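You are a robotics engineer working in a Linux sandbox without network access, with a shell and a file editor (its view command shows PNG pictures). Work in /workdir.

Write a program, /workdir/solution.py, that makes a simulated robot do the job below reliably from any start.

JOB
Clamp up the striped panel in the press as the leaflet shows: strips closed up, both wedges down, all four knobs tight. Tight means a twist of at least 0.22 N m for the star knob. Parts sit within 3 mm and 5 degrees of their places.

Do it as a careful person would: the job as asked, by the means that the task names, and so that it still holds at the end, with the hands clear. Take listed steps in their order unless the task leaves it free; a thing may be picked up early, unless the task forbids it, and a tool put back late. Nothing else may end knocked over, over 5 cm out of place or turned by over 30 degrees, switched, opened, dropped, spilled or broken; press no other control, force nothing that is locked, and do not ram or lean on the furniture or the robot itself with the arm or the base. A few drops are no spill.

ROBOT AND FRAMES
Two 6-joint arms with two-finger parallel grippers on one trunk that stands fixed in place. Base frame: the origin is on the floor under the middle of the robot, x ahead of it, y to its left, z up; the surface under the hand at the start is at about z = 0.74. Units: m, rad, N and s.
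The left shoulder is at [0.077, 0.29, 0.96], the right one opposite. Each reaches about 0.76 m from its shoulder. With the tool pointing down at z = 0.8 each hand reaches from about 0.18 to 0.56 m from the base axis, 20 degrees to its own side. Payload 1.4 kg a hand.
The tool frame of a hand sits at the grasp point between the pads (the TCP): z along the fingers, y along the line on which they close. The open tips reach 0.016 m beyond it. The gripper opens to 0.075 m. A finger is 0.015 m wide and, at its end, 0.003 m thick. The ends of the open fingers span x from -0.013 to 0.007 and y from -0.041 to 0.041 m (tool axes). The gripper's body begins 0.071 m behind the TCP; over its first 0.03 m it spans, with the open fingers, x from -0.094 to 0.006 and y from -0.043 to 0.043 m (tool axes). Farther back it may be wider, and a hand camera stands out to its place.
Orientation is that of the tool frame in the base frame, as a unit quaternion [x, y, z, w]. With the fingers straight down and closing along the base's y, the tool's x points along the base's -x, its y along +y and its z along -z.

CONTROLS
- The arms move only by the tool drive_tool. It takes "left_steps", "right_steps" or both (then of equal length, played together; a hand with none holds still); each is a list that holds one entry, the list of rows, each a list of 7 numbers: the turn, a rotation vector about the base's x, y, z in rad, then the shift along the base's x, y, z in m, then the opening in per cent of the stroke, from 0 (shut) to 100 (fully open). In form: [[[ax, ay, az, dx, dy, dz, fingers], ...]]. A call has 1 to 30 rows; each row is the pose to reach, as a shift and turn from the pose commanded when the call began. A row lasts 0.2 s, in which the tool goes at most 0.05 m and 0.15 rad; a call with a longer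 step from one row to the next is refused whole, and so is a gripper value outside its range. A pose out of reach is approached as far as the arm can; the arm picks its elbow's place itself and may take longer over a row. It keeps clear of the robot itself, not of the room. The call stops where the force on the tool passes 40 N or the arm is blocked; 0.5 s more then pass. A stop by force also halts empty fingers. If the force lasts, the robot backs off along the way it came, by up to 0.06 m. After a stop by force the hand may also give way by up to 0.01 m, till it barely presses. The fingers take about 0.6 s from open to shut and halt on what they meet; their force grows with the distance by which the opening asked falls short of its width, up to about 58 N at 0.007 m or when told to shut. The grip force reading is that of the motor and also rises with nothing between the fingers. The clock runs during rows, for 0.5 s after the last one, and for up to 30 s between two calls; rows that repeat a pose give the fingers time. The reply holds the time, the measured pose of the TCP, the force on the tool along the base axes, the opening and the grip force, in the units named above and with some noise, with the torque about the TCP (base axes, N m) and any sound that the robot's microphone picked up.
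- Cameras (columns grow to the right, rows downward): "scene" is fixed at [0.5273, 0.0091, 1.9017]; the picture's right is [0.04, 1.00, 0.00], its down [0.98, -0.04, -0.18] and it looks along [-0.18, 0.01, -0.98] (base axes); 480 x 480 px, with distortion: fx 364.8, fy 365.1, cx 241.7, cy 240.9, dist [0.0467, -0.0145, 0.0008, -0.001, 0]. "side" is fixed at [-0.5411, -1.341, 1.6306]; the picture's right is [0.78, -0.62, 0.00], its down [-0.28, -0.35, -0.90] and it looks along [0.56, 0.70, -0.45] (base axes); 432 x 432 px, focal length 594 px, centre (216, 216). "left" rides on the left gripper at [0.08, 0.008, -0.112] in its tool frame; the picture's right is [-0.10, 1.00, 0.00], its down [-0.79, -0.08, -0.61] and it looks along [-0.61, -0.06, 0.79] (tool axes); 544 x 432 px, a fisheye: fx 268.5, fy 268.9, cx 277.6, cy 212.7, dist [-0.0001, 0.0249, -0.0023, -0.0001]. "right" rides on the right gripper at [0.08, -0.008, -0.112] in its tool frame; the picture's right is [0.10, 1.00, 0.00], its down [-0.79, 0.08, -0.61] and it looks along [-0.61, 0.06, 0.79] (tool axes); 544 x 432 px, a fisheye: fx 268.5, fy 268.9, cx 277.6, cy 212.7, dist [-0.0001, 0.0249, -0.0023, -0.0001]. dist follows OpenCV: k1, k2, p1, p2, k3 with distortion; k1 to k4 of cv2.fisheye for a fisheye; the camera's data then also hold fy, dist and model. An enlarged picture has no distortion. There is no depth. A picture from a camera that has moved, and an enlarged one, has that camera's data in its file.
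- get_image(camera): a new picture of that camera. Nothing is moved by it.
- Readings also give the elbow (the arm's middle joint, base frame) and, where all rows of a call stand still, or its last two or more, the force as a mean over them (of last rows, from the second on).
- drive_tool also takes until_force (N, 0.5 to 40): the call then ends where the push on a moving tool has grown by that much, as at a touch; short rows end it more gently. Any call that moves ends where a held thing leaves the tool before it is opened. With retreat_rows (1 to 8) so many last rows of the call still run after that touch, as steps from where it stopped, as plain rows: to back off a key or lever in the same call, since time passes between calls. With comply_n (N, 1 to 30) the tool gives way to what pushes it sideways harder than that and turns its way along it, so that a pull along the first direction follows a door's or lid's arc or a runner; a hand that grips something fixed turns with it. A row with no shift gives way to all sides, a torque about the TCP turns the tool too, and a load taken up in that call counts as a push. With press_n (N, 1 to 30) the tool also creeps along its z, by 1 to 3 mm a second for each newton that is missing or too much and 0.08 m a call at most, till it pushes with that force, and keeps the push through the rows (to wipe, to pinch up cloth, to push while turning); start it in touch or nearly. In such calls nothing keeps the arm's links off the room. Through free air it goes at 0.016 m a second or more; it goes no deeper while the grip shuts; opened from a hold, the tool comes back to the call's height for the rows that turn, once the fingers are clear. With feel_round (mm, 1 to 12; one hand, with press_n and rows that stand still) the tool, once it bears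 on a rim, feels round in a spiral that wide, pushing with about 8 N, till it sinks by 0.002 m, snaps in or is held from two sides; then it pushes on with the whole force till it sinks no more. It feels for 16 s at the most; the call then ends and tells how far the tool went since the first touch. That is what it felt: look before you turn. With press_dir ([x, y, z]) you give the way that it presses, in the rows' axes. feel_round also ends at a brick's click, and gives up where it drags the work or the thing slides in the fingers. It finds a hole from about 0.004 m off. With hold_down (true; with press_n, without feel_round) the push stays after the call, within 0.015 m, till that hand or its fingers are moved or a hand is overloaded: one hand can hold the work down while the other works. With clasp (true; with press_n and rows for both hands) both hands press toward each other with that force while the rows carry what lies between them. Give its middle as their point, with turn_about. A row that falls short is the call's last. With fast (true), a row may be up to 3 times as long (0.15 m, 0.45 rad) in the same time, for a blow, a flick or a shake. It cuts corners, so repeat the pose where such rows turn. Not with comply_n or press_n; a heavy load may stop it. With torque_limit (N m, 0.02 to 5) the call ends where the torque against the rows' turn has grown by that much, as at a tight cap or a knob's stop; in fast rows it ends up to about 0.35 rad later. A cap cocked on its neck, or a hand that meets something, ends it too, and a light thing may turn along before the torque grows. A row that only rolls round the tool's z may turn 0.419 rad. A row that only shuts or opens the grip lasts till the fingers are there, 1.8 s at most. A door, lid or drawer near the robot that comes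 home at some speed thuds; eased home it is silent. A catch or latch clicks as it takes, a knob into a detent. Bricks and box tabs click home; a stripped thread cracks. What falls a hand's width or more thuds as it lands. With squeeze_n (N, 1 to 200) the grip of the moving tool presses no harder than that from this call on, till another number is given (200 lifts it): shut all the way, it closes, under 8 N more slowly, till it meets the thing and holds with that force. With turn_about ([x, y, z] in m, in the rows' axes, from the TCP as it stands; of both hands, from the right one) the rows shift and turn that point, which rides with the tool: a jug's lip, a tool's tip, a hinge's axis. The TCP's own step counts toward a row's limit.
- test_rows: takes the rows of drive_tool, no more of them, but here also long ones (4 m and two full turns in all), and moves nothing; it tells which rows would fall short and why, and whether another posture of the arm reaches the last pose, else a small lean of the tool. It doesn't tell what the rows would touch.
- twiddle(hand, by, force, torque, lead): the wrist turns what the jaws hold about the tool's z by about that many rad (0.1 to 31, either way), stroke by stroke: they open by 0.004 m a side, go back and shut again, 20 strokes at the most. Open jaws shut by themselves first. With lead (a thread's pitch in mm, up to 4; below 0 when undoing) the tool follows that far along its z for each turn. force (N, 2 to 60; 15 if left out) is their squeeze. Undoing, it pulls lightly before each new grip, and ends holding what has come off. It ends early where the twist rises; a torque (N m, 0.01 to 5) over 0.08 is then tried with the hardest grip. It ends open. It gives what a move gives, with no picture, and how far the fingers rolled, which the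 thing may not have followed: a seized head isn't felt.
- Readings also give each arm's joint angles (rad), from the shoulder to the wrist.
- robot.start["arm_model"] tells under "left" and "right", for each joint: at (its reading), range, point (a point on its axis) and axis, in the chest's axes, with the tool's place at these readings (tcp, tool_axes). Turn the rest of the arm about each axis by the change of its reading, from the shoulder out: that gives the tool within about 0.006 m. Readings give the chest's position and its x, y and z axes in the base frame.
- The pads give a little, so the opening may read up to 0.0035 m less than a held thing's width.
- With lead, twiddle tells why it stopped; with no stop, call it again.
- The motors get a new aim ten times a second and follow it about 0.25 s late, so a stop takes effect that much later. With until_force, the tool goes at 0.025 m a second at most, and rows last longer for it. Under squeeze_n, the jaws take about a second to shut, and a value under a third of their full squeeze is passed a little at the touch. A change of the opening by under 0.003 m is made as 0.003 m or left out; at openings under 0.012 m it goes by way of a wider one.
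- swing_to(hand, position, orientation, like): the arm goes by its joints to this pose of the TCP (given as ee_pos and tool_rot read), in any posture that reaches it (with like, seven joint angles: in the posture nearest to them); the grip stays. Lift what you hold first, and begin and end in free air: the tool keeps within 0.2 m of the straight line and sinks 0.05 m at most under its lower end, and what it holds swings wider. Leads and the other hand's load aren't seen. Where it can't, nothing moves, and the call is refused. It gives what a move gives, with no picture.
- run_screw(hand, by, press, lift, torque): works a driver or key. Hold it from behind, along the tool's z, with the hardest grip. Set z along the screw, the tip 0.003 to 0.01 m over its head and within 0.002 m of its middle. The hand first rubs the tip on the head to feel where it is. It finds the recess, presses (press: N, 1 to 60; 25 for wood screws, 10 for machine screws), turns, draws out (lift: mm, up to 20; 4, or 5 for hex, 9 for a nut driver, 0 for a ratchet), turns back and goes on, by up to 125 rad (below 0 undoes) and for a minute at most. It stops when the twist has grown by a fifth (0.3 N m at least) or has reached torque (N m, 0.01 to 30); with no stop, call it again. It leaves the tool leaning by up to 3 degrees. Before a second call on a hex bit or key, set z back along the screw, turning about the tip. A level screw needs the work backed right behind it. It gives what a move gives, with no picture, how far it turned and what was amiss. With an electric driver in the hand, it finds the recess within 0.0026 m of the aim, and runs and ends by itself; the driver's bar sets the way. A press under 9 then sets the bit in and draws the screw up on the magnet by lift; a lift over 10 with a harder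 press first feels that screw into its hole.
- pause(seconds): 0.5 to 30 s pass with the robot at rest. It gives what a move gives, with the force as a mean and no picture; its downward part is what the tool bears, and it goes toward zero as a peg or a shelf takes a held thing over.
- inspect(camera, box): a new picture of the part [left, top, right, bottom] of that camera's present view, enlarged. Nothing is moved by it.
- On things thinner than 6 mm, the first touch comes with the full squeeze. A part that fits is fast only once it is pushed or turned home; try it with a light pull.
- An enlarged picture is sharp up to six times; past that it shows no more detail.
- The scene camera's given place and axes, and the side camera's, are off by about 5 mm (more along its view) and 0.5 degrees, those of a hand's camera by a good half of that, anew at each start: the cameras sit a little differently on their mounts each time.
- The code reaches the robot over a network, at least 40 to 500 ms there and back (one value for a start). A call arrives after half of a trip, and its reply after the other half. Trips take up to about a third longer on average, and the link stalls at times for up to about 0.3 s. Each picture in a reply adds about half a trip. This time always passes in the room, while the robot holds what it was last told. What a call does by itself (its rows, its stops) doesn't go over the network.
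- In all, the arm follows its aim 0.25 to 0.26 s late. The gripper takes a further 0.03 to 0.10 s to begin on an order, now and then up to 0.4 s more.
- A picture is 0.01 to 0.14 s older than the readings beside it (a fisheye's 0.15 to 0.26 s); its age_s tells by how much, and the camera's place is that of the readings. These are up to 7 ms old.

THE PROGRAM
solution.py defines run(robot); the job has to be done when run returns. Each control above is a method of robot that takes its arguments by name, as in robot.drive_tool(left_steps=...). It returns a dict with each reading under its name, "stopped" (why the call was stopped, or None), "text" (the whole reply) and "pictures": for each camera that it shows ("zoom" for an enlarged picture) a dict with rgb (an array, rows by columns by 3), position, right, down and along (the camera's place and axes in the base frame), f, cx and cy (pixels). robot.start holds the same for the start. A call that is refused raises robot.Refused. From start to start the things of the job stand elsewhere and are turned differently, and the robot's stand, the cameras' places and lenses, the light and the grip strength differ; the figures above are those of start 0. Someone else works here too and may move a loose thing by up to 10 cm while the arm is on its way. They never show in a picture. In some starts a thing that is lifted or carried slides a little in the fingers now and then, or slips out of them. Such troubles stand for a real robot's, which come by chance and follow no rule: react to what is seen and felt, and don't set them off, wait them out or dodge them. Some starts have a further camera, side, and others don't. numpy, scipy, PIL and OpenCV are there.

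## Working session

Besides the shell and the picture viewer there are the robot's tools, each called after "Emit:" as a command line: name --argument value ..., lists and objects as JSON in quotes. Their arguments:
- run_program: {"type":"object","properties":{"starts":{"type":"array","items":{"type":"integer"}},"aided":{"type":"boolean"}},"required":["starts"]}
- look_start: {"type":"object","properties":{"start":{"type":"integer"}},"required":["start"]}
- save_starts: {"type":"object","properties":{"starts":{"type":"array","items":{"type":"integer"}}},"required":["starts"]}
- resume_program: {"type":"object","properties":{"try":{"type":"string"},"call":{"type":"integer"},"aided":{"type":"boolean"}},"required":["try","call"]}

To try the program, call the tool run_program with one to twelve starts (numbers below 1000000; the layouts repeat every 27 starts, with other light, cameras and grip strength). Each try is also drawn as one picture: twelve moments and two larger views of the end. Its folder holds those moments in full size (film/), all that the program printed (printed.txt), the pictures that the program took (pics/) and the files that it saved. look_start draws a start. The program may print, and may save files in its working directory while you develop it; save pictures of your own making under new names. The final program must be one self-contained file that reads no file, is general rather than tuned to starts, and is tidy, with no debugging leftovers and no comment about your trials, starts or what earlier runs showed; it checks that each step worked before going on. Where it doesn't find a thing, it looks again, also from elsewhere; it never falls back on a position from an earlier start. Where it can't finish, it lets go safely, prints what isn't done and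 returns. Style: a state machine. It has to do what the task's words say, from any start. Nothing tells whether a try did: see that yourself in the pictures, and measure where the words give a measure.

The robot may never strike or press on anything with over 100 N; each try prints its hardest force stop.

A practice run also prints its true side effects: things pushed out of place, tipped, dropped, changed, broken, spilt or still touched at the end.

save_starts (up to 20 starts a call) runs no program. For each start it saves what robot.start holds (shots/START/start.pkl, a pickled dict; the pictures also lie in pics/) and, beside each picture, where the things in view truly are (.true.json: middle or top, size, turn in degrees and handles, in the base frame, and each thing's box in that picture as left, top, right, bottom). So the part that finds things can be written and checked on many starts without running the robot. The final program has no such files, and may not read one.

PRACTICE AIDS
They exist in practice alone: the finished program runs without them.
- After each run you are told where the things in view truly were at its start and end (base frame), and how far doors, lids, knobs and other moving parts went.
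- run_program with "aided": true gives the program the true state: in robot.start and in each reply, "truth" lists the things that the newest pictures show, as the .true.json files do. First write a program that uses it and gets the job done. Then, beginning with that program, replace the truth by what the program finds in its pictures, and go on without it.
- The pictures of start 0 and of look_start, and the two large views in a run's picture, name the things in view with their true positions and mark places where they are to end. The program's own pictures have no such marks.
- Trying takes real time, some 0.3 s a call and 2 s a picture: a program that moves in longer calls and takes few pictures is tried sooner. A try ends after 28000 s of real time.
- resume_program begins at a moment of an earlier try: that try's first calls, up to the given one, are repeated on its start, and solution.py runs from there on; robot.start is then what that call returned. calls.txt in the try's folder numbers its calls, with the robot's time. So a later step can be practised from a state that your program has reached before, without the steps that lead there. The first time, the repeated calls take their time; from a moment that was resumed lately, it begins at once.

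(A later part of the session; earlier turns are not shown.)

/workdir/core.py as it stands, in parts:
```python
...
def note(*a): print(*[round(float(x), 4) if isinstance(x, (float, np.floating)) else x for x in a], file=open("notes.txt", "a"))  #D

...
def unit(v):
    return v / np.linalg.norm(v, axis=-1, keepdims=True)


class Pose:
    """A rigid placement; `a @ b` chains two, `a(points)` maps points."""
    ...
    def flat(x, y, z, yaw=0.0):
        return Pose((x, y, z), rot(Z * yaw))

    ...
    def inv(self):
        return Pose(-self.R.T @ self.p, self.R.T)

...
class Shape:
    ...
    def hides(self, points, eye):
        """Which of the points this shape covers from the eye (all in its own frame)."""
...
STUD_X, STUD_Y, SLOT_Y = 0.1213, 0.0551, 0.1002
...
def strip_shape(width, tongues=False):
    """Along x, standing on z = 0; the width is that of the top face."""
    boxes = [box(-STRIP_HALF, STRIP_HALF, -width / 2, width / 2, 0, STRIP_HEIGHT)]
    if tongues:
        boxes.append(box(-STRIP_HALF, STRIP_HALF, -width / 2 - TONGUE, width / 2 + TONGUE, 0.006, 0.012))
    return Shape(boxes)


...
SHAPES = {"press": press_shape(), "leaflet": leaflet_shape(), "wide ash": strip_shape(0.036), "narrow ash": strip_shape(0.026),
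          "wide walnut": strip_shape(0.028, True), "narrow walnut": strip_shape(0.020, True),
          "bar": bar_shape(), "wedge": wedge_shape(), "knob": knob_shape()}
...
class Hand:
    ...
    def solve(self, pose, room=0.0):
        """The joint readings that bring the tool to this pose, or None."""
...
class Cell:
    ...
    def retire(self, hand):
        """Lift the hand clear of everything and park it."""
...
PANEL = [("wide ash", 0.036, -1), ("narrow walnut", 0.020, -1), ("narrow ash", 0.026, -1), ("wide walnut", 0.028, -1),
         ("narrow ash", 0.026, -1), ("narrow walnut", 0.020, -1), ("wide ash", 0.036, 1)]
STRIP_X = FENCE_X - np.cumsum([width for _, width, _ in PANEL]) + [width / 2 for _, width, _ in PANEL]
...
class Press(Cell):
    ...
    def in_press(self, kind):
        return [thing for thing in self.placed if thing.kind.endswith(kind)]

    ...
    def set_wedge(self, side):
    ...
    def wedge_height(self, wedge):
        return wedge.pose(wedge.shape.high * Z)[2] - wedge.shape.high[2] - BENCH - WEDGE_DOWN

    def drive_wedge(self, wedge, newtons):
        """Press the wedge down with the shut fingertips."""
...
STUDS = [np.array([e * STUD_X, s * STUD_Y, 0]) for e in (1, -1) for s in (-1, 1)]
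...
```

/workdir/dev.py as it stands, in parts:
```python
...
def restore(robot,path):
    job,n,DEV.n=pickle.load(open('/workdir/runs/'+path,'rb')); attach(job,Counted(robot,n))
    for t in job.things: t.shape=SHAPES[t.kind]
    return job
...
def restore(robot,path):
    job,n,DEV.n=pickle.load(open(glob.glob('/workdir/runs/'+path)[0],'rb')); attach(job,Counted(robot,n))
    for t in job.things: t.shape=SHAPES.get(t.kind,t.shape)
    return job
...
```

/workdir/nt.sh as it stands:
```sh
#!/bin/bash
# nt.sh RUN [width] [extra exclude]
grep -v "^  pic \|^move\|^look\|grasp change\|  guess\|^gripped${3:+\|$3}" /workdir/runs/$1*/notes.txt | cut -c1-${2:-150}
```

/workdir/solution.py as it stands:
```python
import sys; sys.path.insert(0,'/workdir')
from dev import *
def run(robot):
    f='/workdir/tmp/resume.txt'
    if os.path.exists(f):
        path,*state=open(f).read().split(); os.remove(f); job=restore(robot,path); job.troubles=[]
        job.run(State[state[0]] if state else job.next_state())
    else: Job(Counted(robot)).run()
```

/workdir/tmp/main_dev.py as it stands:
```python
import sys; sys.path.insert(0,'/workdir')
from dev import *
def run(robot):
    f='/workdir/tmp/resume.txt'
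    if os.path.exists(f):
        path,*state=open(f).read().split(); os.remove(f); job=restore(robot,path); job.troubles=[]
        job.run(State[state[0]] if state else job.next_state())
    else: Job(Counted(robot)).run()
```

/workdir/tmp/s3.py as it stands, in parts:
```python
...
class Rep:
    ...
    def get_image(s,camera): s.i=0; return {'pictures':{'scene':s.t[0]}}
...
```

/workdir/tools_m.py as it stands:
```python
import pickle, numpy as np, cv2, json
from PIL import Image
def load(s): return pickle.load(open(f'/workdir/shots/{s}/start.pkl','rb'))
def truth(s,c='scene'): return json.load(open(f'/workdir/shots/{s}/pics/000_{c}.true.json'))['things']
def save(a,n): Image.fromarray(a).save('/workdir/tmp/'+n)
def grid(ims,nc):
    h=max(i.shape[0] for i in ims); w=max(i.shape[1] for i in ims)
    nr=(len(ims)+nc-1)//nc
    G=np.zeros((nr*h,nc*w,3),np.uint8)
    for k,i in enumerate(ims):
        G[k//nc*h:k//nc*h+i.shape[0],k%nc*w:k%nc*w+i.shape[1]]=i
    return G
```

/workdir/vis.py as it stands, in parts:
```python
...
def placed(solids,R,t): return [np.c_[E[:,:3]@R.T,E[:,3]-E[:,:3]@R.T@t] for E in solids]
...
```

View /workdir/start0/pics/000_scene.png

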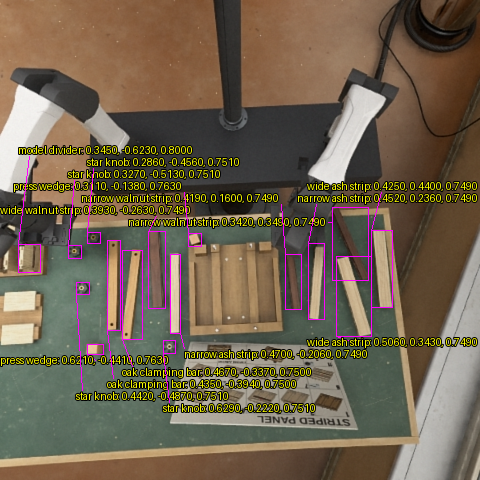

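```bash
cd /workdir; ls runs | tr '\n' ' '; ls runs/034*; ls tmp | tr '\n' ' '; cat start0/pics/000_scene.true.json 2>/dev/null | head -c 1500; ls shots | tr '\n' ' '
```

```text
003_start6 004_start6 005_start6 006_start6 007_start1 007_start6 008_start14 008_start16 008_start18 008_start2 008_start23 008_start5 009_start2 010_start2 011_start2 012_start2 013_start2 014_start2 015_start2 016_start2 017_start2 018_start2 019_start2 020_start2 021_start2 022_start2 023_start2 024_start2 025_start2 026_start2 027_start2 028_start2 029_start0 029_start1 029_start3 029_start4 029_start7 029_start8 030_start2 031_start3 032_start3 033_start3 034_start3 035_start2 036_start2 calls.txt
ck_486.pkl
ck_602.pkl
ck_697.pkl
ck_751.pkl
ck_809.pkl
ck_852.pkl
ck_891.pkl
ck_905.pkl
ck_921.pkl
ck_937.pkl
ck_949.pkl
film
film.png
m090.jpg
m091.jpg
m092.jpg
m093.jpg
m094.jpg
m095.jpg
m096.jpg
m097.jpg
m098.jpg
m099.jpg
m100.jpg
m101.jpg
m102.jpg
m103.jpg
m104.jpg
m105.jpg
m106.jpg
m107.jpg
m108.jpg
m109.jpg
m110.jpg
m111.jpg
m112.jpg
m113.jpg
notes.txt
pics
printed.txt
solution.py
a.png a1.py a2.py a3.py a4.py a5.py a6.py a7.py a8.py a9.py all0.png all1.png all2.png b.png b1.py b2.py b3.py b4.py b5.py b6.py c1.py c2.py camsa.pkl camsb.pkl f.png f1.py f2.py f2a.txt f2b.txt f3.py f4.py f5.py f6.py f7.py fit1.py fit2.py fit3.py g1.py g2.py geo.pkl geo2.pkl k1.py k2.py k3.py k4.py k5.py k6.py k7.py k8.py k9.py keep.npy l2.png l23.png leaf.pkl main_dev.py mounts.pkl o.txt o1 o2 off.py p1.py presspos.pkl s0.png s1.py s2.py s3.py s4.py s5.py s6.py s7.py s8.py sub.py t1.py v.jpg v.png views.pkl world8.pkl z.png z2.png 0 1 10 11 12 13 14 15 16 17 18 19 2 20 21 22 23 24 25 26 27 28 29 3 30 31 32 33 34 35 36 37 38 39 4 5 6 7 8 9 
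```

```bash
cd /workdir; ls -la tmp/*.png tmp/*.jpg pics | head -40; ls runs/003_start6 runs/003_start6/pics | head -60; cat runs/036_start2/solution.py; cat runs/036_start2/printed.txt | tail -5
```

```text
-rw-r--r-- 1 agent agent 1766420 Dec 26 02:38 tmp/a.png
-rw-r--r-- 1 agent agent 3012551 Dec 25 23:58 tmp/all0.png
-rw-r--r-- 1 agent agent 3202307 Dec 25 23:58 tmp/all1.png
-rw-r--r-- 1 agent agent 3133221 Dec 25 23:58 tmp/all2.png
-rw-r--r-- 1 agent agent 1109673 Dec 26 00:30 tmp/b.png
-rw-r--r-- 1 agent agent 1893832 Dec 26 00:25 tmp/f.png
-rw-r--r-- 1 agent agent  401612 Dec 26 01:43 tmp/l2.png
-rw-r--r-- 1 agent agent  375300 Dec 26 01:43 tmp/l23.png
-rw-r--r-- 1 agent agent  980655 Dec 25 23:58 tmp/s0.png
-rw-r--r-- 1 agent agent  172137 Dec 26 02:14 tmp/v.jpg
-rw-r--r-- 1 agent agent    8021 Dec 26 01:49 tmp/v.png
-rw-r--r-- 1 agent agent 3280689 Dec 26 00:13 tmp/z.png
-rw-r--r-- 1 agent agent 2227052 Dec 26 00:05 tmp/z2.png

pics:
total 8
drwxr-xr-x 2 agent agent 4096 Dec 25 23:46 .
drwxr-xr-x 9 agent agent 4096 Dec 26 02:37 ..
runs/003_start6:
calls.txt
film
film.png
pics
printed.txt
solution.py

runs/003_start6/pics:
000_left.json
000_left.png
000_right.json
000_right.png
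000_scene.json
000_scene.png
000_side.json
000_side.png
001_zoom.json
001_zoom.png
002_zoom.json
002_zoom.png
003_zoom.json
003_zoom.png
004_zoom.json
004_zoom.png
005_zoom.json
005_zoom.png
006_zoom.json
006_zoom.png
007_zoom.json
007_zoom.png
import sys,re; sys.path.insert(0,'/workdir')
from dev import *
def run(robot):
    job=Job(Counted(robot)); job.on_survey(); h=job.hands[1]; job.calibrate(h)
    L=[t for t in job.things if t.kind=='leaflet'][0]
    for name,y,f in (('fin',0.02,.16),('s9',-.084,.42),('s10',-.165,.42)):
        pt=L.pose((.15*f,y,.268*f))
        opts=[]
        for d in (.17,.19,.22):
          for lean in (.7,.85,1.0,.55):
            for hd in (.3,.15,.45):
              R=tool_axes(hd,lean); view=unit(R@np.array([-.3,0.05,.95]))
              pose=Pose(pt-view*d-R@h.mount.p,R)
              if h.solve(pose,.1) is not None and job.clearance(pose,.075)>.008: opts.append((pose,d,lean))
        note(name,opts[0][1:])
        job.travel(h,opts[0][0]); time.sleep(.4)
        h.picture(h.box_round(pt,150)); h.picture(h.box_round(pt,100))
    job.retire(h)
                  ~~~~^^^^^^^^^^^^^
  File "/workdir/core.py", line 658, in __init__
    self.mount, self.lens = MOUNT[name], View(robot.start["pictures"][name])
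                                              ~~~~~~~~~~~~~~~~~~~~~~~^^^^^^
KeyError: 'left'
```

```bash
cd /workdir; cp runs/036_start2/solution.py solution.py; rm -f tmp/resume.txt
```

```text
(no output)
```

Emit:
run_program --starts '[2]' --aided true

```text
start 2: the program ran to its end; ended at 48 s after 29 calls; force stops 0; side effects: none; picture: runs/037_start2/film.png
truly, at the start (base frame, m): wide ash strip middle [0.427, 0.334, 0.749], turned -7.0 degrees; narrow walnut strip middle [0.217, 0.394, 0.749], turned 92.0 degrees; narrow ash strip middle [0.351, -0.216, 0.749], turned 5.0 degrees; wide walnut strip middle [0.46, -0.285, 0.749], turned 1.0 degrees; narrow ash strip middle [0.378, 0.246, 0.749], turned -4.0 degrees; narrow walnut strip middle [0.475, 0.172, 0.749], turned -6.0 degrees; wide ash strip middle [0.468, 0.44, 0.749], turned 178.0 degrees; press wedge middle [0.556, -0.213, 0.763], turned 5.0 degrees; oak clamping bar middle [0.357, -0.341, 0.75], turned -93.0 degrees; press wedge middle [0.613, -0.387, 0.763], turned -123.0 degrees; oak clamping bar middle [0.385, -0.394, 0.75], turned -90.0 degrees; star knob middle [0.402, -0.547, 0.751], turned -29.0 degrees; star knob middle [0.367, -0.466, 0.751], turned 111.0 degrees; star knob middle [0.265, -0.526, 0.751], turned -79.0 degrees; star knob middle [0.607, -0.455, 0.751], turned 117.0 degrees
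truly, at the end (base frame, m): wide ash strip middle [0.427, 0.334, 0.749], turned -7.0 degrees; narrow walnut strip middle [0.217, 0.394, 0.749], turned 92.0 degrees; narrow ash strip middle [0.351, -0.216, 0.749], turned 5.0 degrees; wide walnut strip middle [0.46, -0.285, 0.749], turned 1.0 degrees; narrow ash strip middle [0.378, 0.246, 0.749], turned -4.0 degrees; narrow walnut strip middle [0.475, 0.172, 0.749], turned -6.0 degrees; wide ash strip middle [0.468, 0.44, 0.749], turned 178.0 degrees; press wedge middle [0.556, -0.213, 0.763], turned 5.0 degrees; oak clamping bar middle [0.357, -0.341, 0.75], turned -93.0 degrees; press wedge middle [0.613, -0.387, 0.763], turned -123.0 degrees; oak clamping bar middle [0.385, -0.394, 0.75], turned -90.0 degrees; star knob middle [0.402, -0.547, 0.751], turned -29.0 degrees; star knob middle [0.367, -0.466, 0.751], turned 111.0 degrees; star knob middle [0.265, -0.526, 0.751], turned -79.0 degrees; star knob middle [0.607, -0.455, 0.751], turned 117.0 degrees; model divider middle [0.295, -0.623, 0.8], turned -90.0 degrees
```

```bash
cd /workdir; cp tmp/main_dev.py solution.py; ls runs/037_start2/pics | tail -14; python - <<E
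import cv2,glob,numpy as np
f=sorted(glob.glob('runs/037_start2/pics/*zoom.png'))[-6:]
ims=[cv2.imread(x) for x in f]; print([i.shape for i in ims])
ims=[cv2.resize(i,(520,520)) for i in ims]
cv2.imwrite('tmp/a.jpg',np.vstack([np.hstack(ims[0::2]),np.hstack(ims[1::2])]))
E
```

```text
021_right.json
021_right.png
023_zoom.json
023_zoom.png
024_zoom.json
024_zoom.png
027_zoom.json
027_zoom.png
028_zoom.json
028_zoom.png
031_zoom.json
031_zoom.png
032_zoom.json
032_zoom.png
[(544, 544, 3), (544, 544, 3), (544, 544, 3), (544, 544, 3), (544, 544, 3), (544, 544, 3)]
```

View /workdir/tmp/a.jpg

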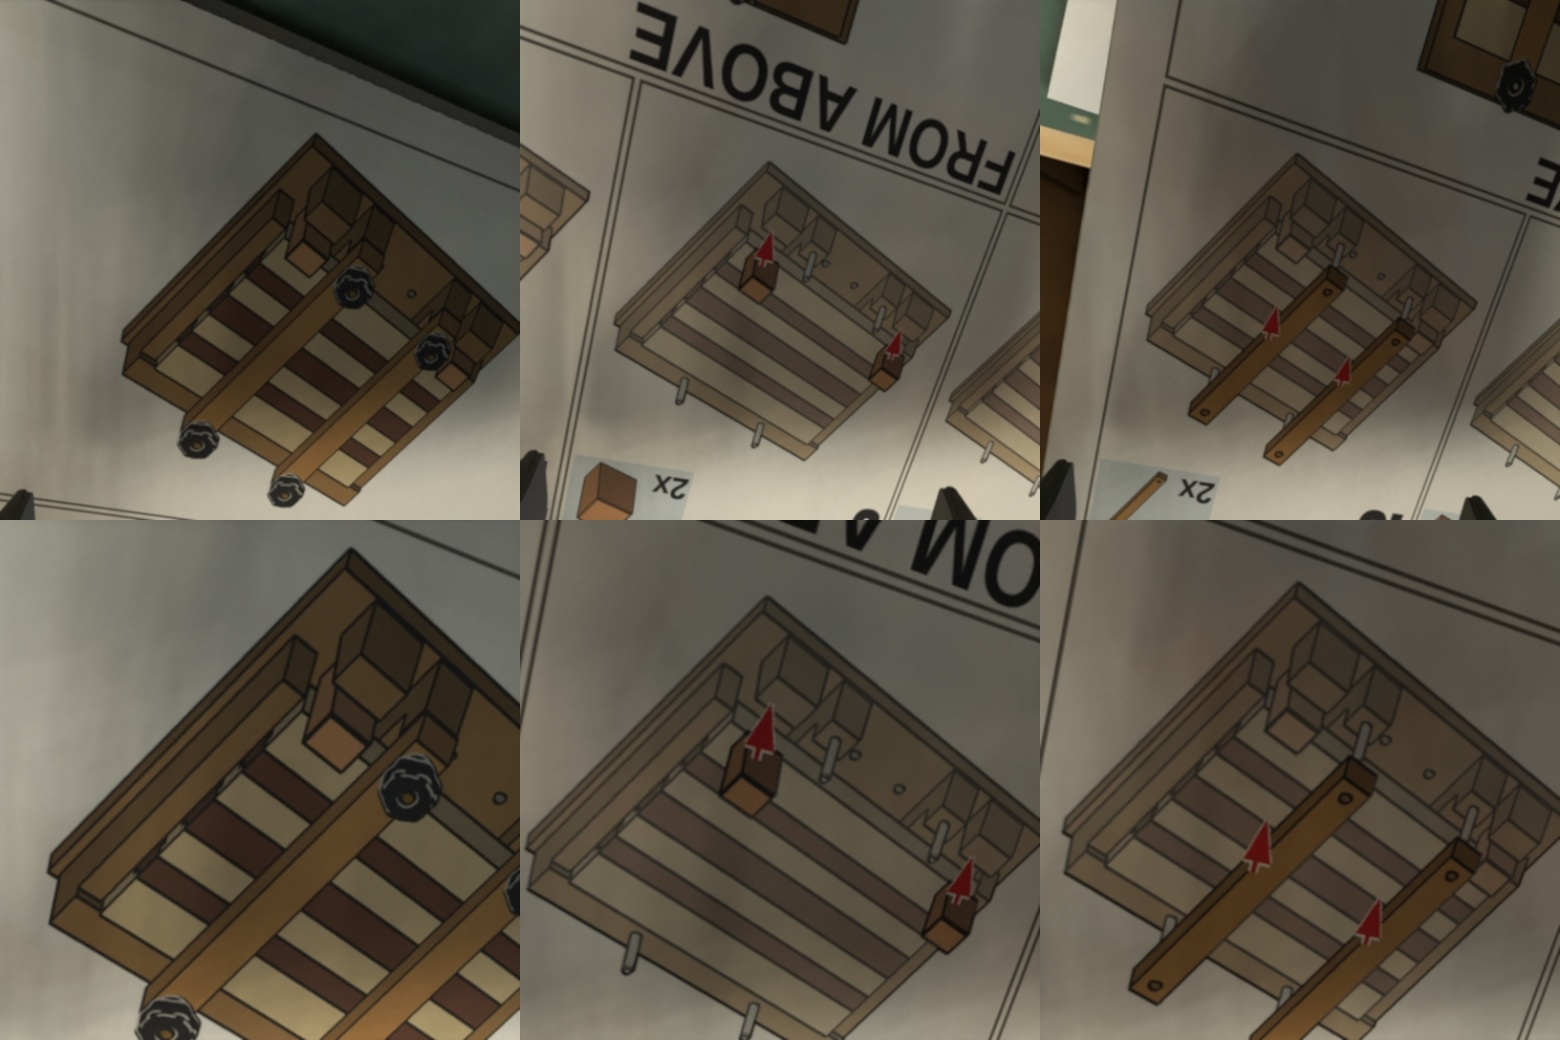

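```bash
cd /workdir; python - <<E
import cv2,numpy as np
a=cv2.imread('runs/037_start2/pics/024_zoom.png')[::-1,::-1]
a=cv2.resize(a,None,fx=2.2,fy=2.2,interpolation=cv2.INTER_CUBIC)
a=np.uint8(np.clip(255*(a/255.)**.6*1.15,0,255))
for k in range(0,1200,100):
    cv2.putText(a,str(k),(k,12),0,.4,(0,0,255),1); cv2.putText(a,str(k),(0,k),0,.4,(0,0,255),1)
    for j in range(0,1200,100): cv2.circle(a,(k,j),1,(0,0,255),-1)
cv2.imwrite('tmp/a.jpg',a)
E
```

```text
(no output)
```

View /workdir/tmp/a.jpg

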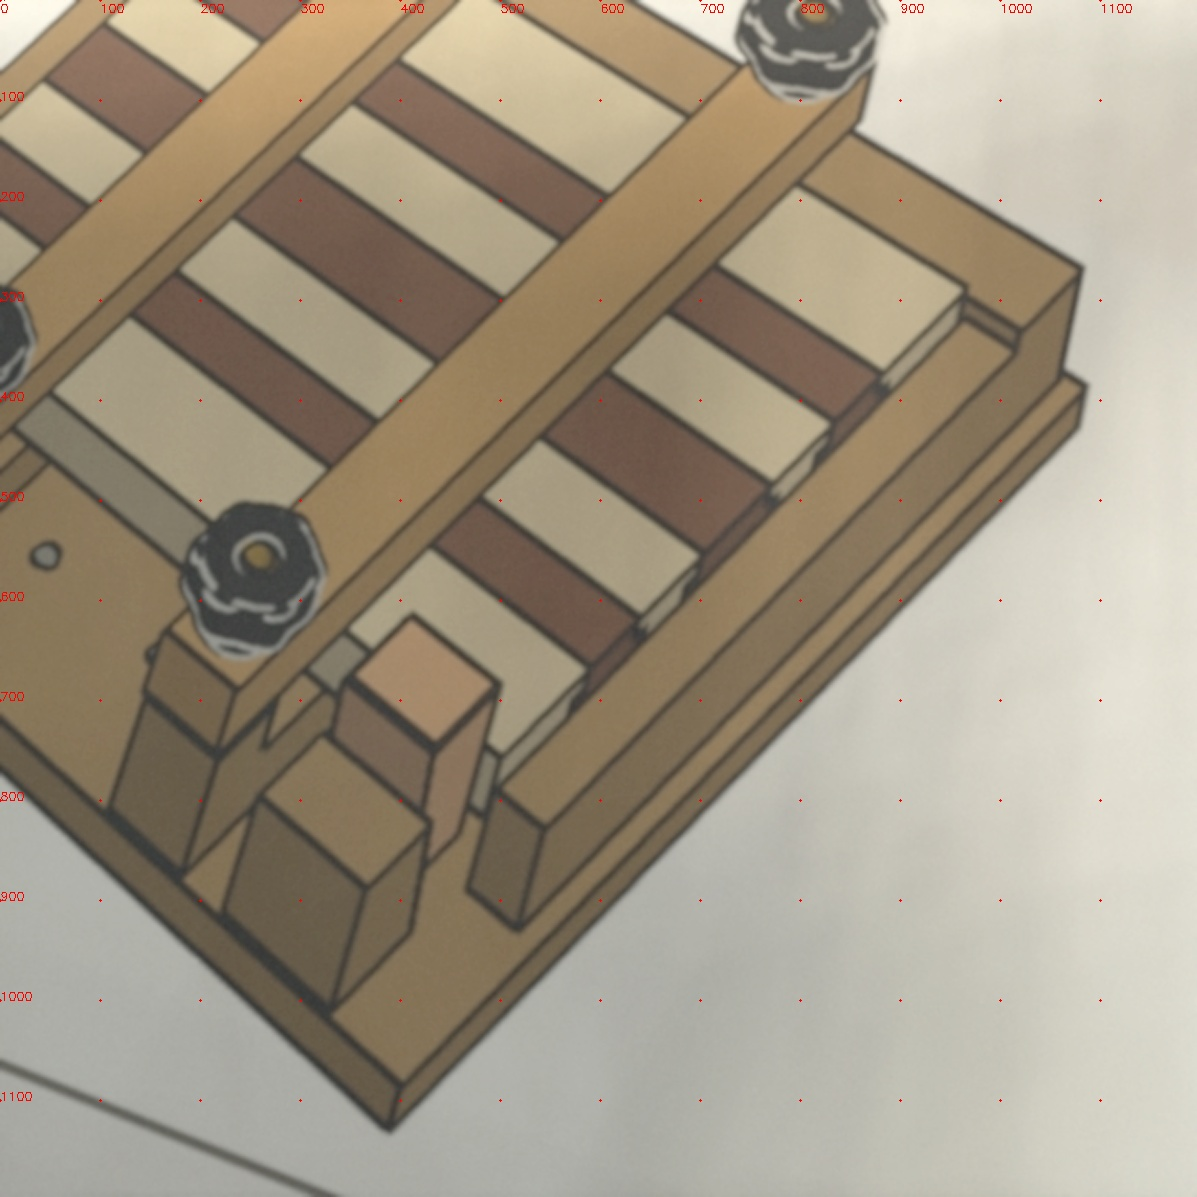

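```bash
cd /workdir; python - <<E
import numpy as np
from scipy.optimize import least_squares
D=[((-.136,-.142,0),(390,1131)),((-.136,-.142,.012),(400,1086)),((.136,-.142,.012),(1086,385)),((.136,-.142,0),(1079,428)),((.1345,-.136,.047),(1082,268)),((.1085,-.136,.047),(1020,331)),
((-.084,-.136,.041),(545,829)),((-.084,-.121,.041),(498,790)),((-.084,-.136,.012),(519,929)),((-.084,-.121,.012),(469,888)),((-.1343,-.118,.047),(366,887)),((-.1343,-.082,.047),(260,798)),((-.1085,-.118,.047),(429,824)),((-.1085,-.082,.047),(323,736)),((-.1343,-.118,.012),(331,1012)),((.1085,-.12,.05),(966,288)),((-.0835,-.12,.05),(501,755)),((-.136,-.068,.07),(236,688)),((-.136,-.042,.07),(167,630)),((.1085,-.042,.05),(690,118))]
P=np.array([d[0] for d in D[:-1]]);U=np.array([d[1] for d in D[:-1]],float)
A=[];b=[]
for p,u in zip(P,U):
    h=np.r_[p,1]
    A+= [np.r_[h,0,0,0,0,-u[0]*p],np.r_[0,0,0,0,h,-u[1]*p]]; b+=list(u)
M=np.r_[np.linalg.lstsq(np.array(A),np.array(b),rcond=None)[0],1].reshape(3,4)
pr=lambda P:(lambda h:h[:,:2]/h[:,2:])(np.c_[P,np.ones(len(P))]@M.T)
print(np.round(pr(P)-U,1).tolist())
W=np.array([(499,684),(412,615),(436,745),(351,676),(461,833)],float)
f=lambda v:(pr(np.array([(v[1],-.115,v[0]),(v[1],-.085,v[0]),(v[1]-.027,-.115,v[0]),(v[1]-.027,-.085,v[0]),(v[1],-.115,v[0]-.045)]))-W).ravel()
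r=least_squares(f,[.06,-.0835]);print(r.x,np.round(r.fun,1))
E
```

```text
[[0.1, -0.3], [1.7, 0.0], [-0.1, 2.5], [-0.4, -1.8], [-0.2, 0.3], [0.5, -0.7], [-1.2, -0.8], [-2.0, -0.8], [-0.8, 1.4], [1.0, 1.5], [-1.2, 1.7], [-1.2, -2.2], [1.3, -1.0], [-0.3, -3.5], [0.2, 0.2], [0.7, -0.2], [1.0, -0.2], [1.3, 2.9], [-0.2, 0.9]]
[ 0.06787428 -0.0833026 ] [ 3.4 -1.8 -0.1 -3.8 -0.6  4.2 -4.8  0.1  1.7  1. ]
```

```bash
cd /workdir; grep -h "CALL" runs/0{2,3}*/notes.txt | grep -iv "out of reach" | cut -c1-200 | sort | uniq -c | sort -rn | head; grep -n "STATE" runs/031*/notes.txt | tail -12; grep -n "STATE\|wedge" runs/032*/notes.txt | grep -v "^.*look" | head -30 | cut -c1-170; ls runs/031* runs/032* | grep ck_
```

```text
      1 CALL 500 drive_tool ['stopped in row 4 (right hand): the held thing left the tool; the commanded pose is now the measured one']
303:STATE SET_WEDGE 163 343.1
336:STATE SET_WEDGE 187 392.6
369:STATE DRIVE_WEDGES 208 432.9
408:STATE SET_BAR 242 507.5
439:STATE SET_BAR 262 543.0
476:STATE START_KNOB 286 577.6
490:STATE RECOVER 293 592.7
493:STATE RECOVER 296 595.5
496:STATE RECOVER 299 597.6
499:STATE RECOVER 302 599.6
502:STATE RECOVER 305 601.8
505:STATE GIVE_UP 308 603.9
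1:STATE START_KNOB 286 578.0
34:STATE START_KNOB 307 607.6
62:STATE START_KNOB 326 636.9
92:STATE START_KNOB 346 668.1
119:STATE RUN_DOWN 362 693.2
162:STATE RUN_DOWN 424 863.0
205:STATE RUN_DOWN 486 1029.8
217:STATE RECOVER 498 1063.4
218:STATE SURVEY 501 1065.1
224:  guess wedge [ 630.19 -621.65] 0 0.28 0.53
225:  guess wedge [ 637.96 -623.24] 36 0.13 0.4
226:  guess wedge [ 629.47 -621.1 ] 98 0.29 0.55
227:  guess wedge [ 637.74 -622.75] 132 0.14 0.41
228:  guess wedge [ 630.19 -623.45] -180 0.27 0.55
229:  guess wedge [ 637.36 -625.77] -127 0.11 0.34
230:  guess wedge [ 628.64 -619.41] -90 0.36 0.53
231:  guess wedge [ 636.78 -621.33] -47 0.13 0.36
232:  guess wedge [ 397.02 -637.59] 1 0.41 0.66
233:  guess wedge [ 396.74 -646.91] 45 0.31 0.7
234:  guess wedge [ 388.64 -639.01] 92 0.63 0.74
235:  guess wedge [ 395.52 -640.62] 122 0.37 0.7
236:  guess wedge [ 387.65 -638.37] -174 0.62 0.72
237:  guess wedge [ 395.33 -639.29] -141 0.41 0.68
238:  guess wedge [ 390.03 -639.4 ] -88 0.59 0.73
239:  guess wedge [ 393.64 -637.32] -58 0.35 0.67
240:  guess wedge [ 514.18 -622.52] -9 0.33 0.44
241:  guess wedge [ 508.78 -626.22] 36 0.13 0.27
242:  guess wedge [ 514.85 -621.03] 81 0.26 0.38
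243:  guess wedge [ 509.99 -628.68] 131 0.13 0.28
244:  guess wedge [ 513.55 -623.45] -180 0.27 0.34
ck_0.pkl
ck_102.pkl
ck_109.pkl
ck_11.pkl
ck_122.pkl
ck_129.pkl
ck_139.pkl
ck_146.pkl
ck_156.pkl
ck_163.pkl
ck_18.pkl
ck_187.pkl
ck_208.pkl
ck_242.pkl
ck_262.pkl
ck_28.pkl
ck_286.pkl
ck_293.pkl
ck_296.pkl
ck_299.pkl
ck_302.pkl
ck_305.pkl
ck_308.pkl
ck_47.pkl
ck_54.pkl
ck_64.pkl
ck_74.pkl
ck_85.pkl
ck_92.pkl
ck_286.pkl
ck_307.pkl
ck_326.pkl
ck_346.pkl
ck_362.pkl
ck_424.pkl
ck_486.pkl
ck_498.pkl
ck_501.pkl
ck_513.pkl
ck_526.pkl
ck_528.pkl
ck_540.pkl
ck_549.pkl
ck_552.pkl
ck_564.pkl
ck_573.pkl
ck_575.pkl
ck_587.pkl
ck_600.pkl
ck_603.pkl
ck_615.pkl
ck_619.pkl
```

```bash
cd /workdir; cat > solution.py <<'E'
import sys; sys.path.insert(0,'/workdir')
from dev import *
import core
def rep(job,tag):
    T=job.robot.get_image(camera='scene')['truth']
    note('TRUTH',tag,[(t['name'][:12],t['centre']) for t in sorted(T,key=lambda t:-t['centre'][0]) if t['centre'][2]>.77 and ('wedge' in t['name'] or 'strip' in t['name'])])
def run(robot):
    job=restore(robot,'031_start3/ck_163.pkl'); core.WEDGE_DOWN=0.026
    for s in (-1,1):
        job.set_wedge(s); note('H',job.wedge_height(job.placed[-1])+.026)
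    for h in job.hands: job.retire(h)
    rep(job,'dropped'); job.robot.pause(seconds=10); rep(job,'later')
    for n in (2,5,8):
        for w in job.in_press('wedge'): job.drive_wedge(w,n)
        for h in job.hands: job.retire(h)
        rep(job,n)
E
```

```text
(no output)
```

Emit:
resume_program --try "031_start3" --call 163 --aided true

```text
start 3: the program ran to its end; ended at 577 s after 107 calls; force stops 0; side effects: none; picture: runs/038_start3/film.png
truly, at the start (base frame, m): wide ash strip middle [0.475, 0.296, 0.749], turned 0.0 degrees; narrow walnut strip middle [0.465, 0.482, 0.749], turned 175.0 degrees; narrow ash strip middle [0.489, -0.21, 0.749], turned 0.0 degrees; wide walnut strip middle [0.475, -0.271, 0.749], turned -1.0 degrees; narrow ash strip middle [0.482, 0.235, 0.749], turned 0.0 degrees; narrow walnut strip middle [0.45, 0.16, 0.749], turned -1.0 degrees; wide ash strip middle [0.475, 0.419, 0.749], turned -180.0 degrees; press wedge middle [0.706, -0.332, 0.763], turned 164.0 degrees; oak clamping bar middle [0.485, -0.336, 0.75], turned -90.0 degrees; press wedge middle [0.635, -0.465, 0.763], turned -31.0 degrees; oak clamping bar middle [0.485, -0.394, 0.75], turned -90.0 degrees; star knob middle [0.314, -0.353, 0.751], turned 82.0 degrees; star knob middle [0.422, -0.491, 0.751], turned -149.0 degrees; star knob middle [0.334, -0.455, 0.751], turned -92.0 degrees; star knob middle [0.692, -0.403, 0.751], turned -127.0 degrees; model divider middle [0.395, -0.623, 0.8], turned -90.0 degrees
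truly, at the end (base frame, m): wide ash strip middle [0.605, -0.02, 0.781], turned -90.0 degrees; narrow walnut strip middle [0.477, -0.02, 0.781], turned 90.0 degrees; narrow ash strip middle [0.554, -0.02, 0.781], turned 90.0 degrees; wide walnut strip middle [0.527, -0.021, 0.781], turned 90.0 degrees; narrow ash strip middle [0.5, -0.019, 0.781], turned -90.0 degrees; narrow walnut strip middle [0.577, -0.021, 0.781], turned -90.0 degrees; wide ash strip middle [0.449, -0.02, 0.781], turned 90.0 degrees; press wedge middle [0.418, -0.123, 0.78], turned -90.0 degrees; oak clamping bar middle [0.485, -0.336, 0.75], turned -90.0 degrees; press wedge middle [0.418, 0.08, 0.78], turned -90.0 degrees; oak clamping bar middle [0.485, -0.394, 0.75], turned -90.0 degrees; star knob middle [0.314, -0.353, 0.751], turned 82.0 degrees; star knob middle [0.422, -0.491, 0.751], turned -149.0 degrees; star knob middle [0.334, -0.455, 0.751], turned -92.0 degrees; star knob middle [0.692, -0.403, 0.751], turned -127.0 degrees; model divider middle [0.395, -0.623, 0.8], turned -90.0 degrees
```

```bash
cd /workdir; ./nt.sh 038 420
```

```text
FETCH wedge right lean 0.84  cost 0.0 0.0 [ 0.71 -0.33  0.74] direct
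pick wedge seen off [-0.22  0.86  0.    0.    0.   22.21] 0.7
ACCEPT wedge [-0.68 -3.15 -5.43  1.35 -2.64  0.31]
H 0.0206
FETCH wedge right lean 0.6  cost 0.0 0.0 [ 0.64 -0.46  0.74] (array([ 0.57, -0.45,  0.74]), 0.0)
pick wedge seen off [-0.59  2.52  0.    0.    0.    8.18] 0.77
FETCH wedge right lean 0.3  cost 0.0 0.0 [ 0.57 -0.45  0.74] direct
pick wedge seen off [ 1.34 -3.67  0.    0.    0.   -0.21] 0.91
  retry wedge 0.6771 0.0157
  retry wedge 0.7188 0.2287
  retry wedge 0.3086 0.009
ACCEPT wedge [-1.48 -0.11 -5.82  8.8   4.07  6.77]
H 0.0202
TRUTH dropped [('wide ash str', [0.605, -0.02, 0.781]), ('narrow walnu', [0.577, -0.021, 0.781]), ('narrow ash s', [0.554, -0.02, 0.781]), ('wide walnut ', [0.527, -0.021, 0.781]), ('narrow ash s', [0.5, -0.019, 0.781]), ('narrow walnu', [0.477, -0.02, 0.781]), ('wide ash str', [0.449, -0.02, 0.781]), ('press wedge', [0.418, -0.123, 0.782]), ('press wedge', [0.418, 0.08, 0.782])]
TRUTH later [('wide ash str', [0.605, -0.02, 0.781]), ('narrow walnu', [0.577, -0.021, 0.781]), ('narrow ash s', [0.554, -0.02, 0.781]), ('wide walnut ', [0.527, -0.021, 0.781]), ('narrow ash s', [0.5, -0.019, 0.781]), ('narrow walnu', [0.477, -0.02, 0.781]), ('wide ash str', [0.449, -0.02, 0.781]), ('press wedge', [0.418, -0.123, 0.782]), ('press wedge', [0.418, 0.08, 0.782])]
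  retry wedge 0.5195 0.227
wedge driven 2 -0.0034 [ -98.18 -103.     20.06]
  retry wedge 0.641 0.2456
wedge driven 2 -0.0038 [-98.19  99.91  20.32]
TRUTH 2 [('wide ash str', [0.605, -0.02, 0.781]), ('narrow walnu', [0.577, -0.021, 0.781]), ('narrow ash s', [0.554, -0.02, 0.781]), ('wide walnut ', [0.527, -0.021, 0.781]), ('narrow ash s', [0.5, -0.019, 0.781]), ('narrow walnu', [0.477, -0.02, 0.781]), ('wide ash str', [0.449, -0.02, 0.781]), ('press wedge', [0.418, -0.123, 0.781]), ('press wedge', [0.418, 0.08, 0.782])]
  retry wedge 0.2651 0.003
wedge driven 5 -0.0039 [ -98.11 -102.92   19.36]
  retry wedge 0.5844 0.2379
wedge driven 5 -0.0037 [-98.05 100.22  19.84]
TRUTH 5 [('wide ash str', [0.605, -0.02, 0.781]), ('narrow walnu', [0.577, -0.021, 0.781]), ('narrow ash s', [0.554, -0.02, 0.781]), ('wide walnut ', [0.527, -0.021, 0.781]), ('narrow ash s', [0.5, -0.019, 0.781]), ('narrow walnu', [0.477, -0.02, 0.781]), ('wide ash str', [0.449, -0.02, 0.781]), ('press wedge', [0.418, -0.123, 0.781]), ('press wedge', [0.418, 0.08, 0.781])]
wedge driven 8 -0.0046 [ -98.06 -102.7    18.69]
  retry wedge 0.2289 0.0109
wedge driven 8 -0.0042 [-98.08 100.19  18.85]
TRUTH 8 [('wide ash str', [0.605, -0.02, 0.781]), ('narrow walnu', [0.577, -0.021, 0.781]), ('narrow ash s', [0.554, -0.02, 0.781]), ('wide walnut ', [0.527, -0.021, 0.781]), ('narrow ash s', [0.5, -0.019, 0.781]), ('narrow walnu', [0.477, -0.02, 0.781]), ('wide ash str', [0.449, -0.02, 0.781]), ('press wedge', [0.418, -0.123, 0.78]), ('press wedge', [0.418, 0.08, 0.78])]
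```

```bash
cd /workdir; cat > tmp/lf.py <<'E'
import sys; sys.path.insert(0,'/workdir')
from dev import *
from scipy.optimize import least_squares
def dlt(P,U):
    A=[];b=[]
    for p,u in zip(P,U):
        h=np.r_[p,1]; A+= [np.r_[h,0,0,0,0,-u[0]*p],np.r_[0,0,0,0,h,-u[1]*p]]; b+=list(u)
    return np.linalg.lstsq(np.array(A),np.array(b),rcond=None)[0]
def pr(m,P):
    h=np.c_[P,np.ones(len(P))]@np.r_[m,1].reshape(3,4).T; return h[:,:2]/h[:,2:]
def fit(img,P,U,bars,out):
    g=cv2.GaussianBlur(np.log(np.float32(img).mean(2)+5),(0,0),1.0)
    m=dlt(np.array(P),np.array(U,float)); M=np.r_[m,1].reshape(3,4); eye=-np.linalg.solve(M[:,:3],M[:,3]); print('eye',eye)
    things=[('press',SHAPES['press'],Pose())]+[('s%d'%k,strip_shape(w),Pose.flat(STRIP_X[k],0,.032,np.pi/2)) for k,(n,w,_) in enumerate(PANEL)]
    things+=[('w%d'%s,SHAPES['wedge'],Pose((-.097,s*.1,.0225))) for s in (-1,1)]
    if bars: things+=[('b%d'%s,SHAPES['bar'],Pose((0,s*STUD_Y,.05))) for s in (-1,1)]+[('k',SHAPES['knob'],Pose(s+.07*Z)) for s in STUDS]
    E=[]
    for i,(n,sh,po) in enumerate(things):
        if n=='k': continue
        Q,T=sh.P,sh.T; Q=po(Q); T=T@po.R.T; keep=np.ones(len(Q),bool)
        for _,s2,p2 in things: keep&=~s2.hides(p2.inv(Q),p2.inv(eye))
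        E+=[(q,t,i) for q,t in zip(Q[keep],T[keep])]
    Q,T,I=(np.array(x) for x in zip(*E)); W=[i for i,t in enumerate(things) if t[0][0]=='w']
    v=np.r_[m,np.zeros(6)]
    def pts(v):
        q=Q.copy()
        for k,i in enumerate(W): q[I==i]+=v[11+3*k:14+3*k]*1e-3
        return q
    for reach in (6,4,3):
        uv=pr(v[:11],pts(v)); t=unit(pr(v[:11],pts(v)+1e-4*T)-uv); n=np.c_[-t[:,1],t[:,0]]
        s=np.arange(-reach-5,reach+5.01,.25); G=np.float32(uv[:,None]+s[:,None]*n[:,None])
        p=cv2.remap(g,G[...,0],G[...,1],cv2.INTER_CUBIC); r=np.minimum(p[:,:-40],p[:,40:])-p[:,20:-20]
        ok=(r.max(1)>.08)&np.all((uv>10)&(uv<len(g)-10),1); tgt=uv+n*s[20:-20][r.argmax(1)][:,None]
        f=lambda v:np.r_[((pr(v[:11],pts(v))-tgt)*n).sum(1)[ok],v[[11,12,14,15]]*PRI,v[[13,16]]*.01]
        res=least_squares(f,v,loss='cauchy',f_scale=1.0,x_scale=np.r_[np.abs(m)+1,np.ones(6)]); v=res.x
    print('wedges dx dy z',v[11:14]+[0,0,22.5],v[14:]+[0,0,22.5],'rms',np.median(np.abs(res.fun)),[int((ok&(I==i)).sum()) for i in W])
    im=np.uint8(np.clip(255*(img/255.)**.6*1.15,0,255)).copy()
    for u in pr(v[:11],pts(v)): cv2.circle(im,(int(u[0]+.5),int(u[1]+.5)),1,(0,0,255),-1)
    cv2.imwrite(out,im)
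def load(n): return cv2.resize(cv2.imread(f'/workdir/runs/037_start2/pics/{n}_zoom.png')[::-1,::-1],None,fx=2.2,fy=2.2,interpolation=cv2.INTER_CUBIC)
D=[((-.136,-.142,0),(390,1131)),((-.136,-.142,.012),(400,1086)),((.136,-.142,.012),(1086,385)),((.136,-.142,0),(1079,428)),((.1345,-.136,.047),(1082,268)),((.1085,-.136,.047),(1020,331)),
((-.084,-.136,.041),(545,829)),((-.084,-.121,.041),(498,790)),((-.084,-.136,.012),(519,929)),((-.084,-.121,.012),(469,888)),((-.1343,-.118,.047),(366,887)),((-.1343,-.082,.047),(260,798)),((-.1085,-.118,.047),(429,824)),((-.1085,-.082,.047),(323,736)),((-.1343,-.118,.012),(331,1012)),((.1085,-.12,.05),(966,288)),((-.0835,-.12,.05),(501,755)),((-.136,-.068,.07),(236,688)),((-.136,-.042,.07),(167,630))]
for PRI in (30,.1):
    fit(load('024'),[d[0] for d in D],[d[1] for d in D],True,'/workdir/tmp/a.jpg')
    import json
    j=[json.load(open(f'/workdir/runs/037_start2/pics/{n}_zoom.json')) for n in ('024','023')]
    def conv(u):
        a=543-((np.array(u,float)+.5)/2.2-.5); R=[np.array([k['right'],k['down'],k['along']]) for k in j]
        d=R[1]@R[0].T@np.r_[(a-[j[0]['cx'],j[0]['cy']])/j[0]['f'],1]; b=d[:2]/d[2]*j[1]['f']+[j[1]['cx'],j[1]['cy']]
        return (543-b+.5)*2.2-.5
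    fit(load('023'),[d[0] for d in D],[conv(d[1]) for d in D],True,'/workdir/tmp/b.jpg')
E
python tmp/lf.py; python -c "
import cv2;a=cv2.imread('tmp/a.jpg');cv2.imwrite('tmp/a.jpg',cv2.resize(a[560:1060,150:650],None,fx=2,fy=2))"
```

```text
eye [-9.77 -4.85 10.79]
wedges dx dy z [-0.    0.78 22.51] [ 0.   0.  22.5] rms 1.0141395634833454 [101, 0]
eye [-9.77 -4.85 10.79]
wedges dx dy z [-0.    0.78 22.39] [-0.    1.37 22.16] rms 0.9994276407564524 [102, 79]
eye [-9.77 -4.85 10.79]
wedges dx dy z [ 3.5   2.39 18.6 ] [ 0.   0.  22.5] rms 1.0161926189396484 [101, 0]
eye [-9.77 -4.85 10.79]
wedges dx dy z [ 7.06  4.   14.54] [ 4.45 -2.8  17.38] rms 0.999092903286217 [102, 33]
```

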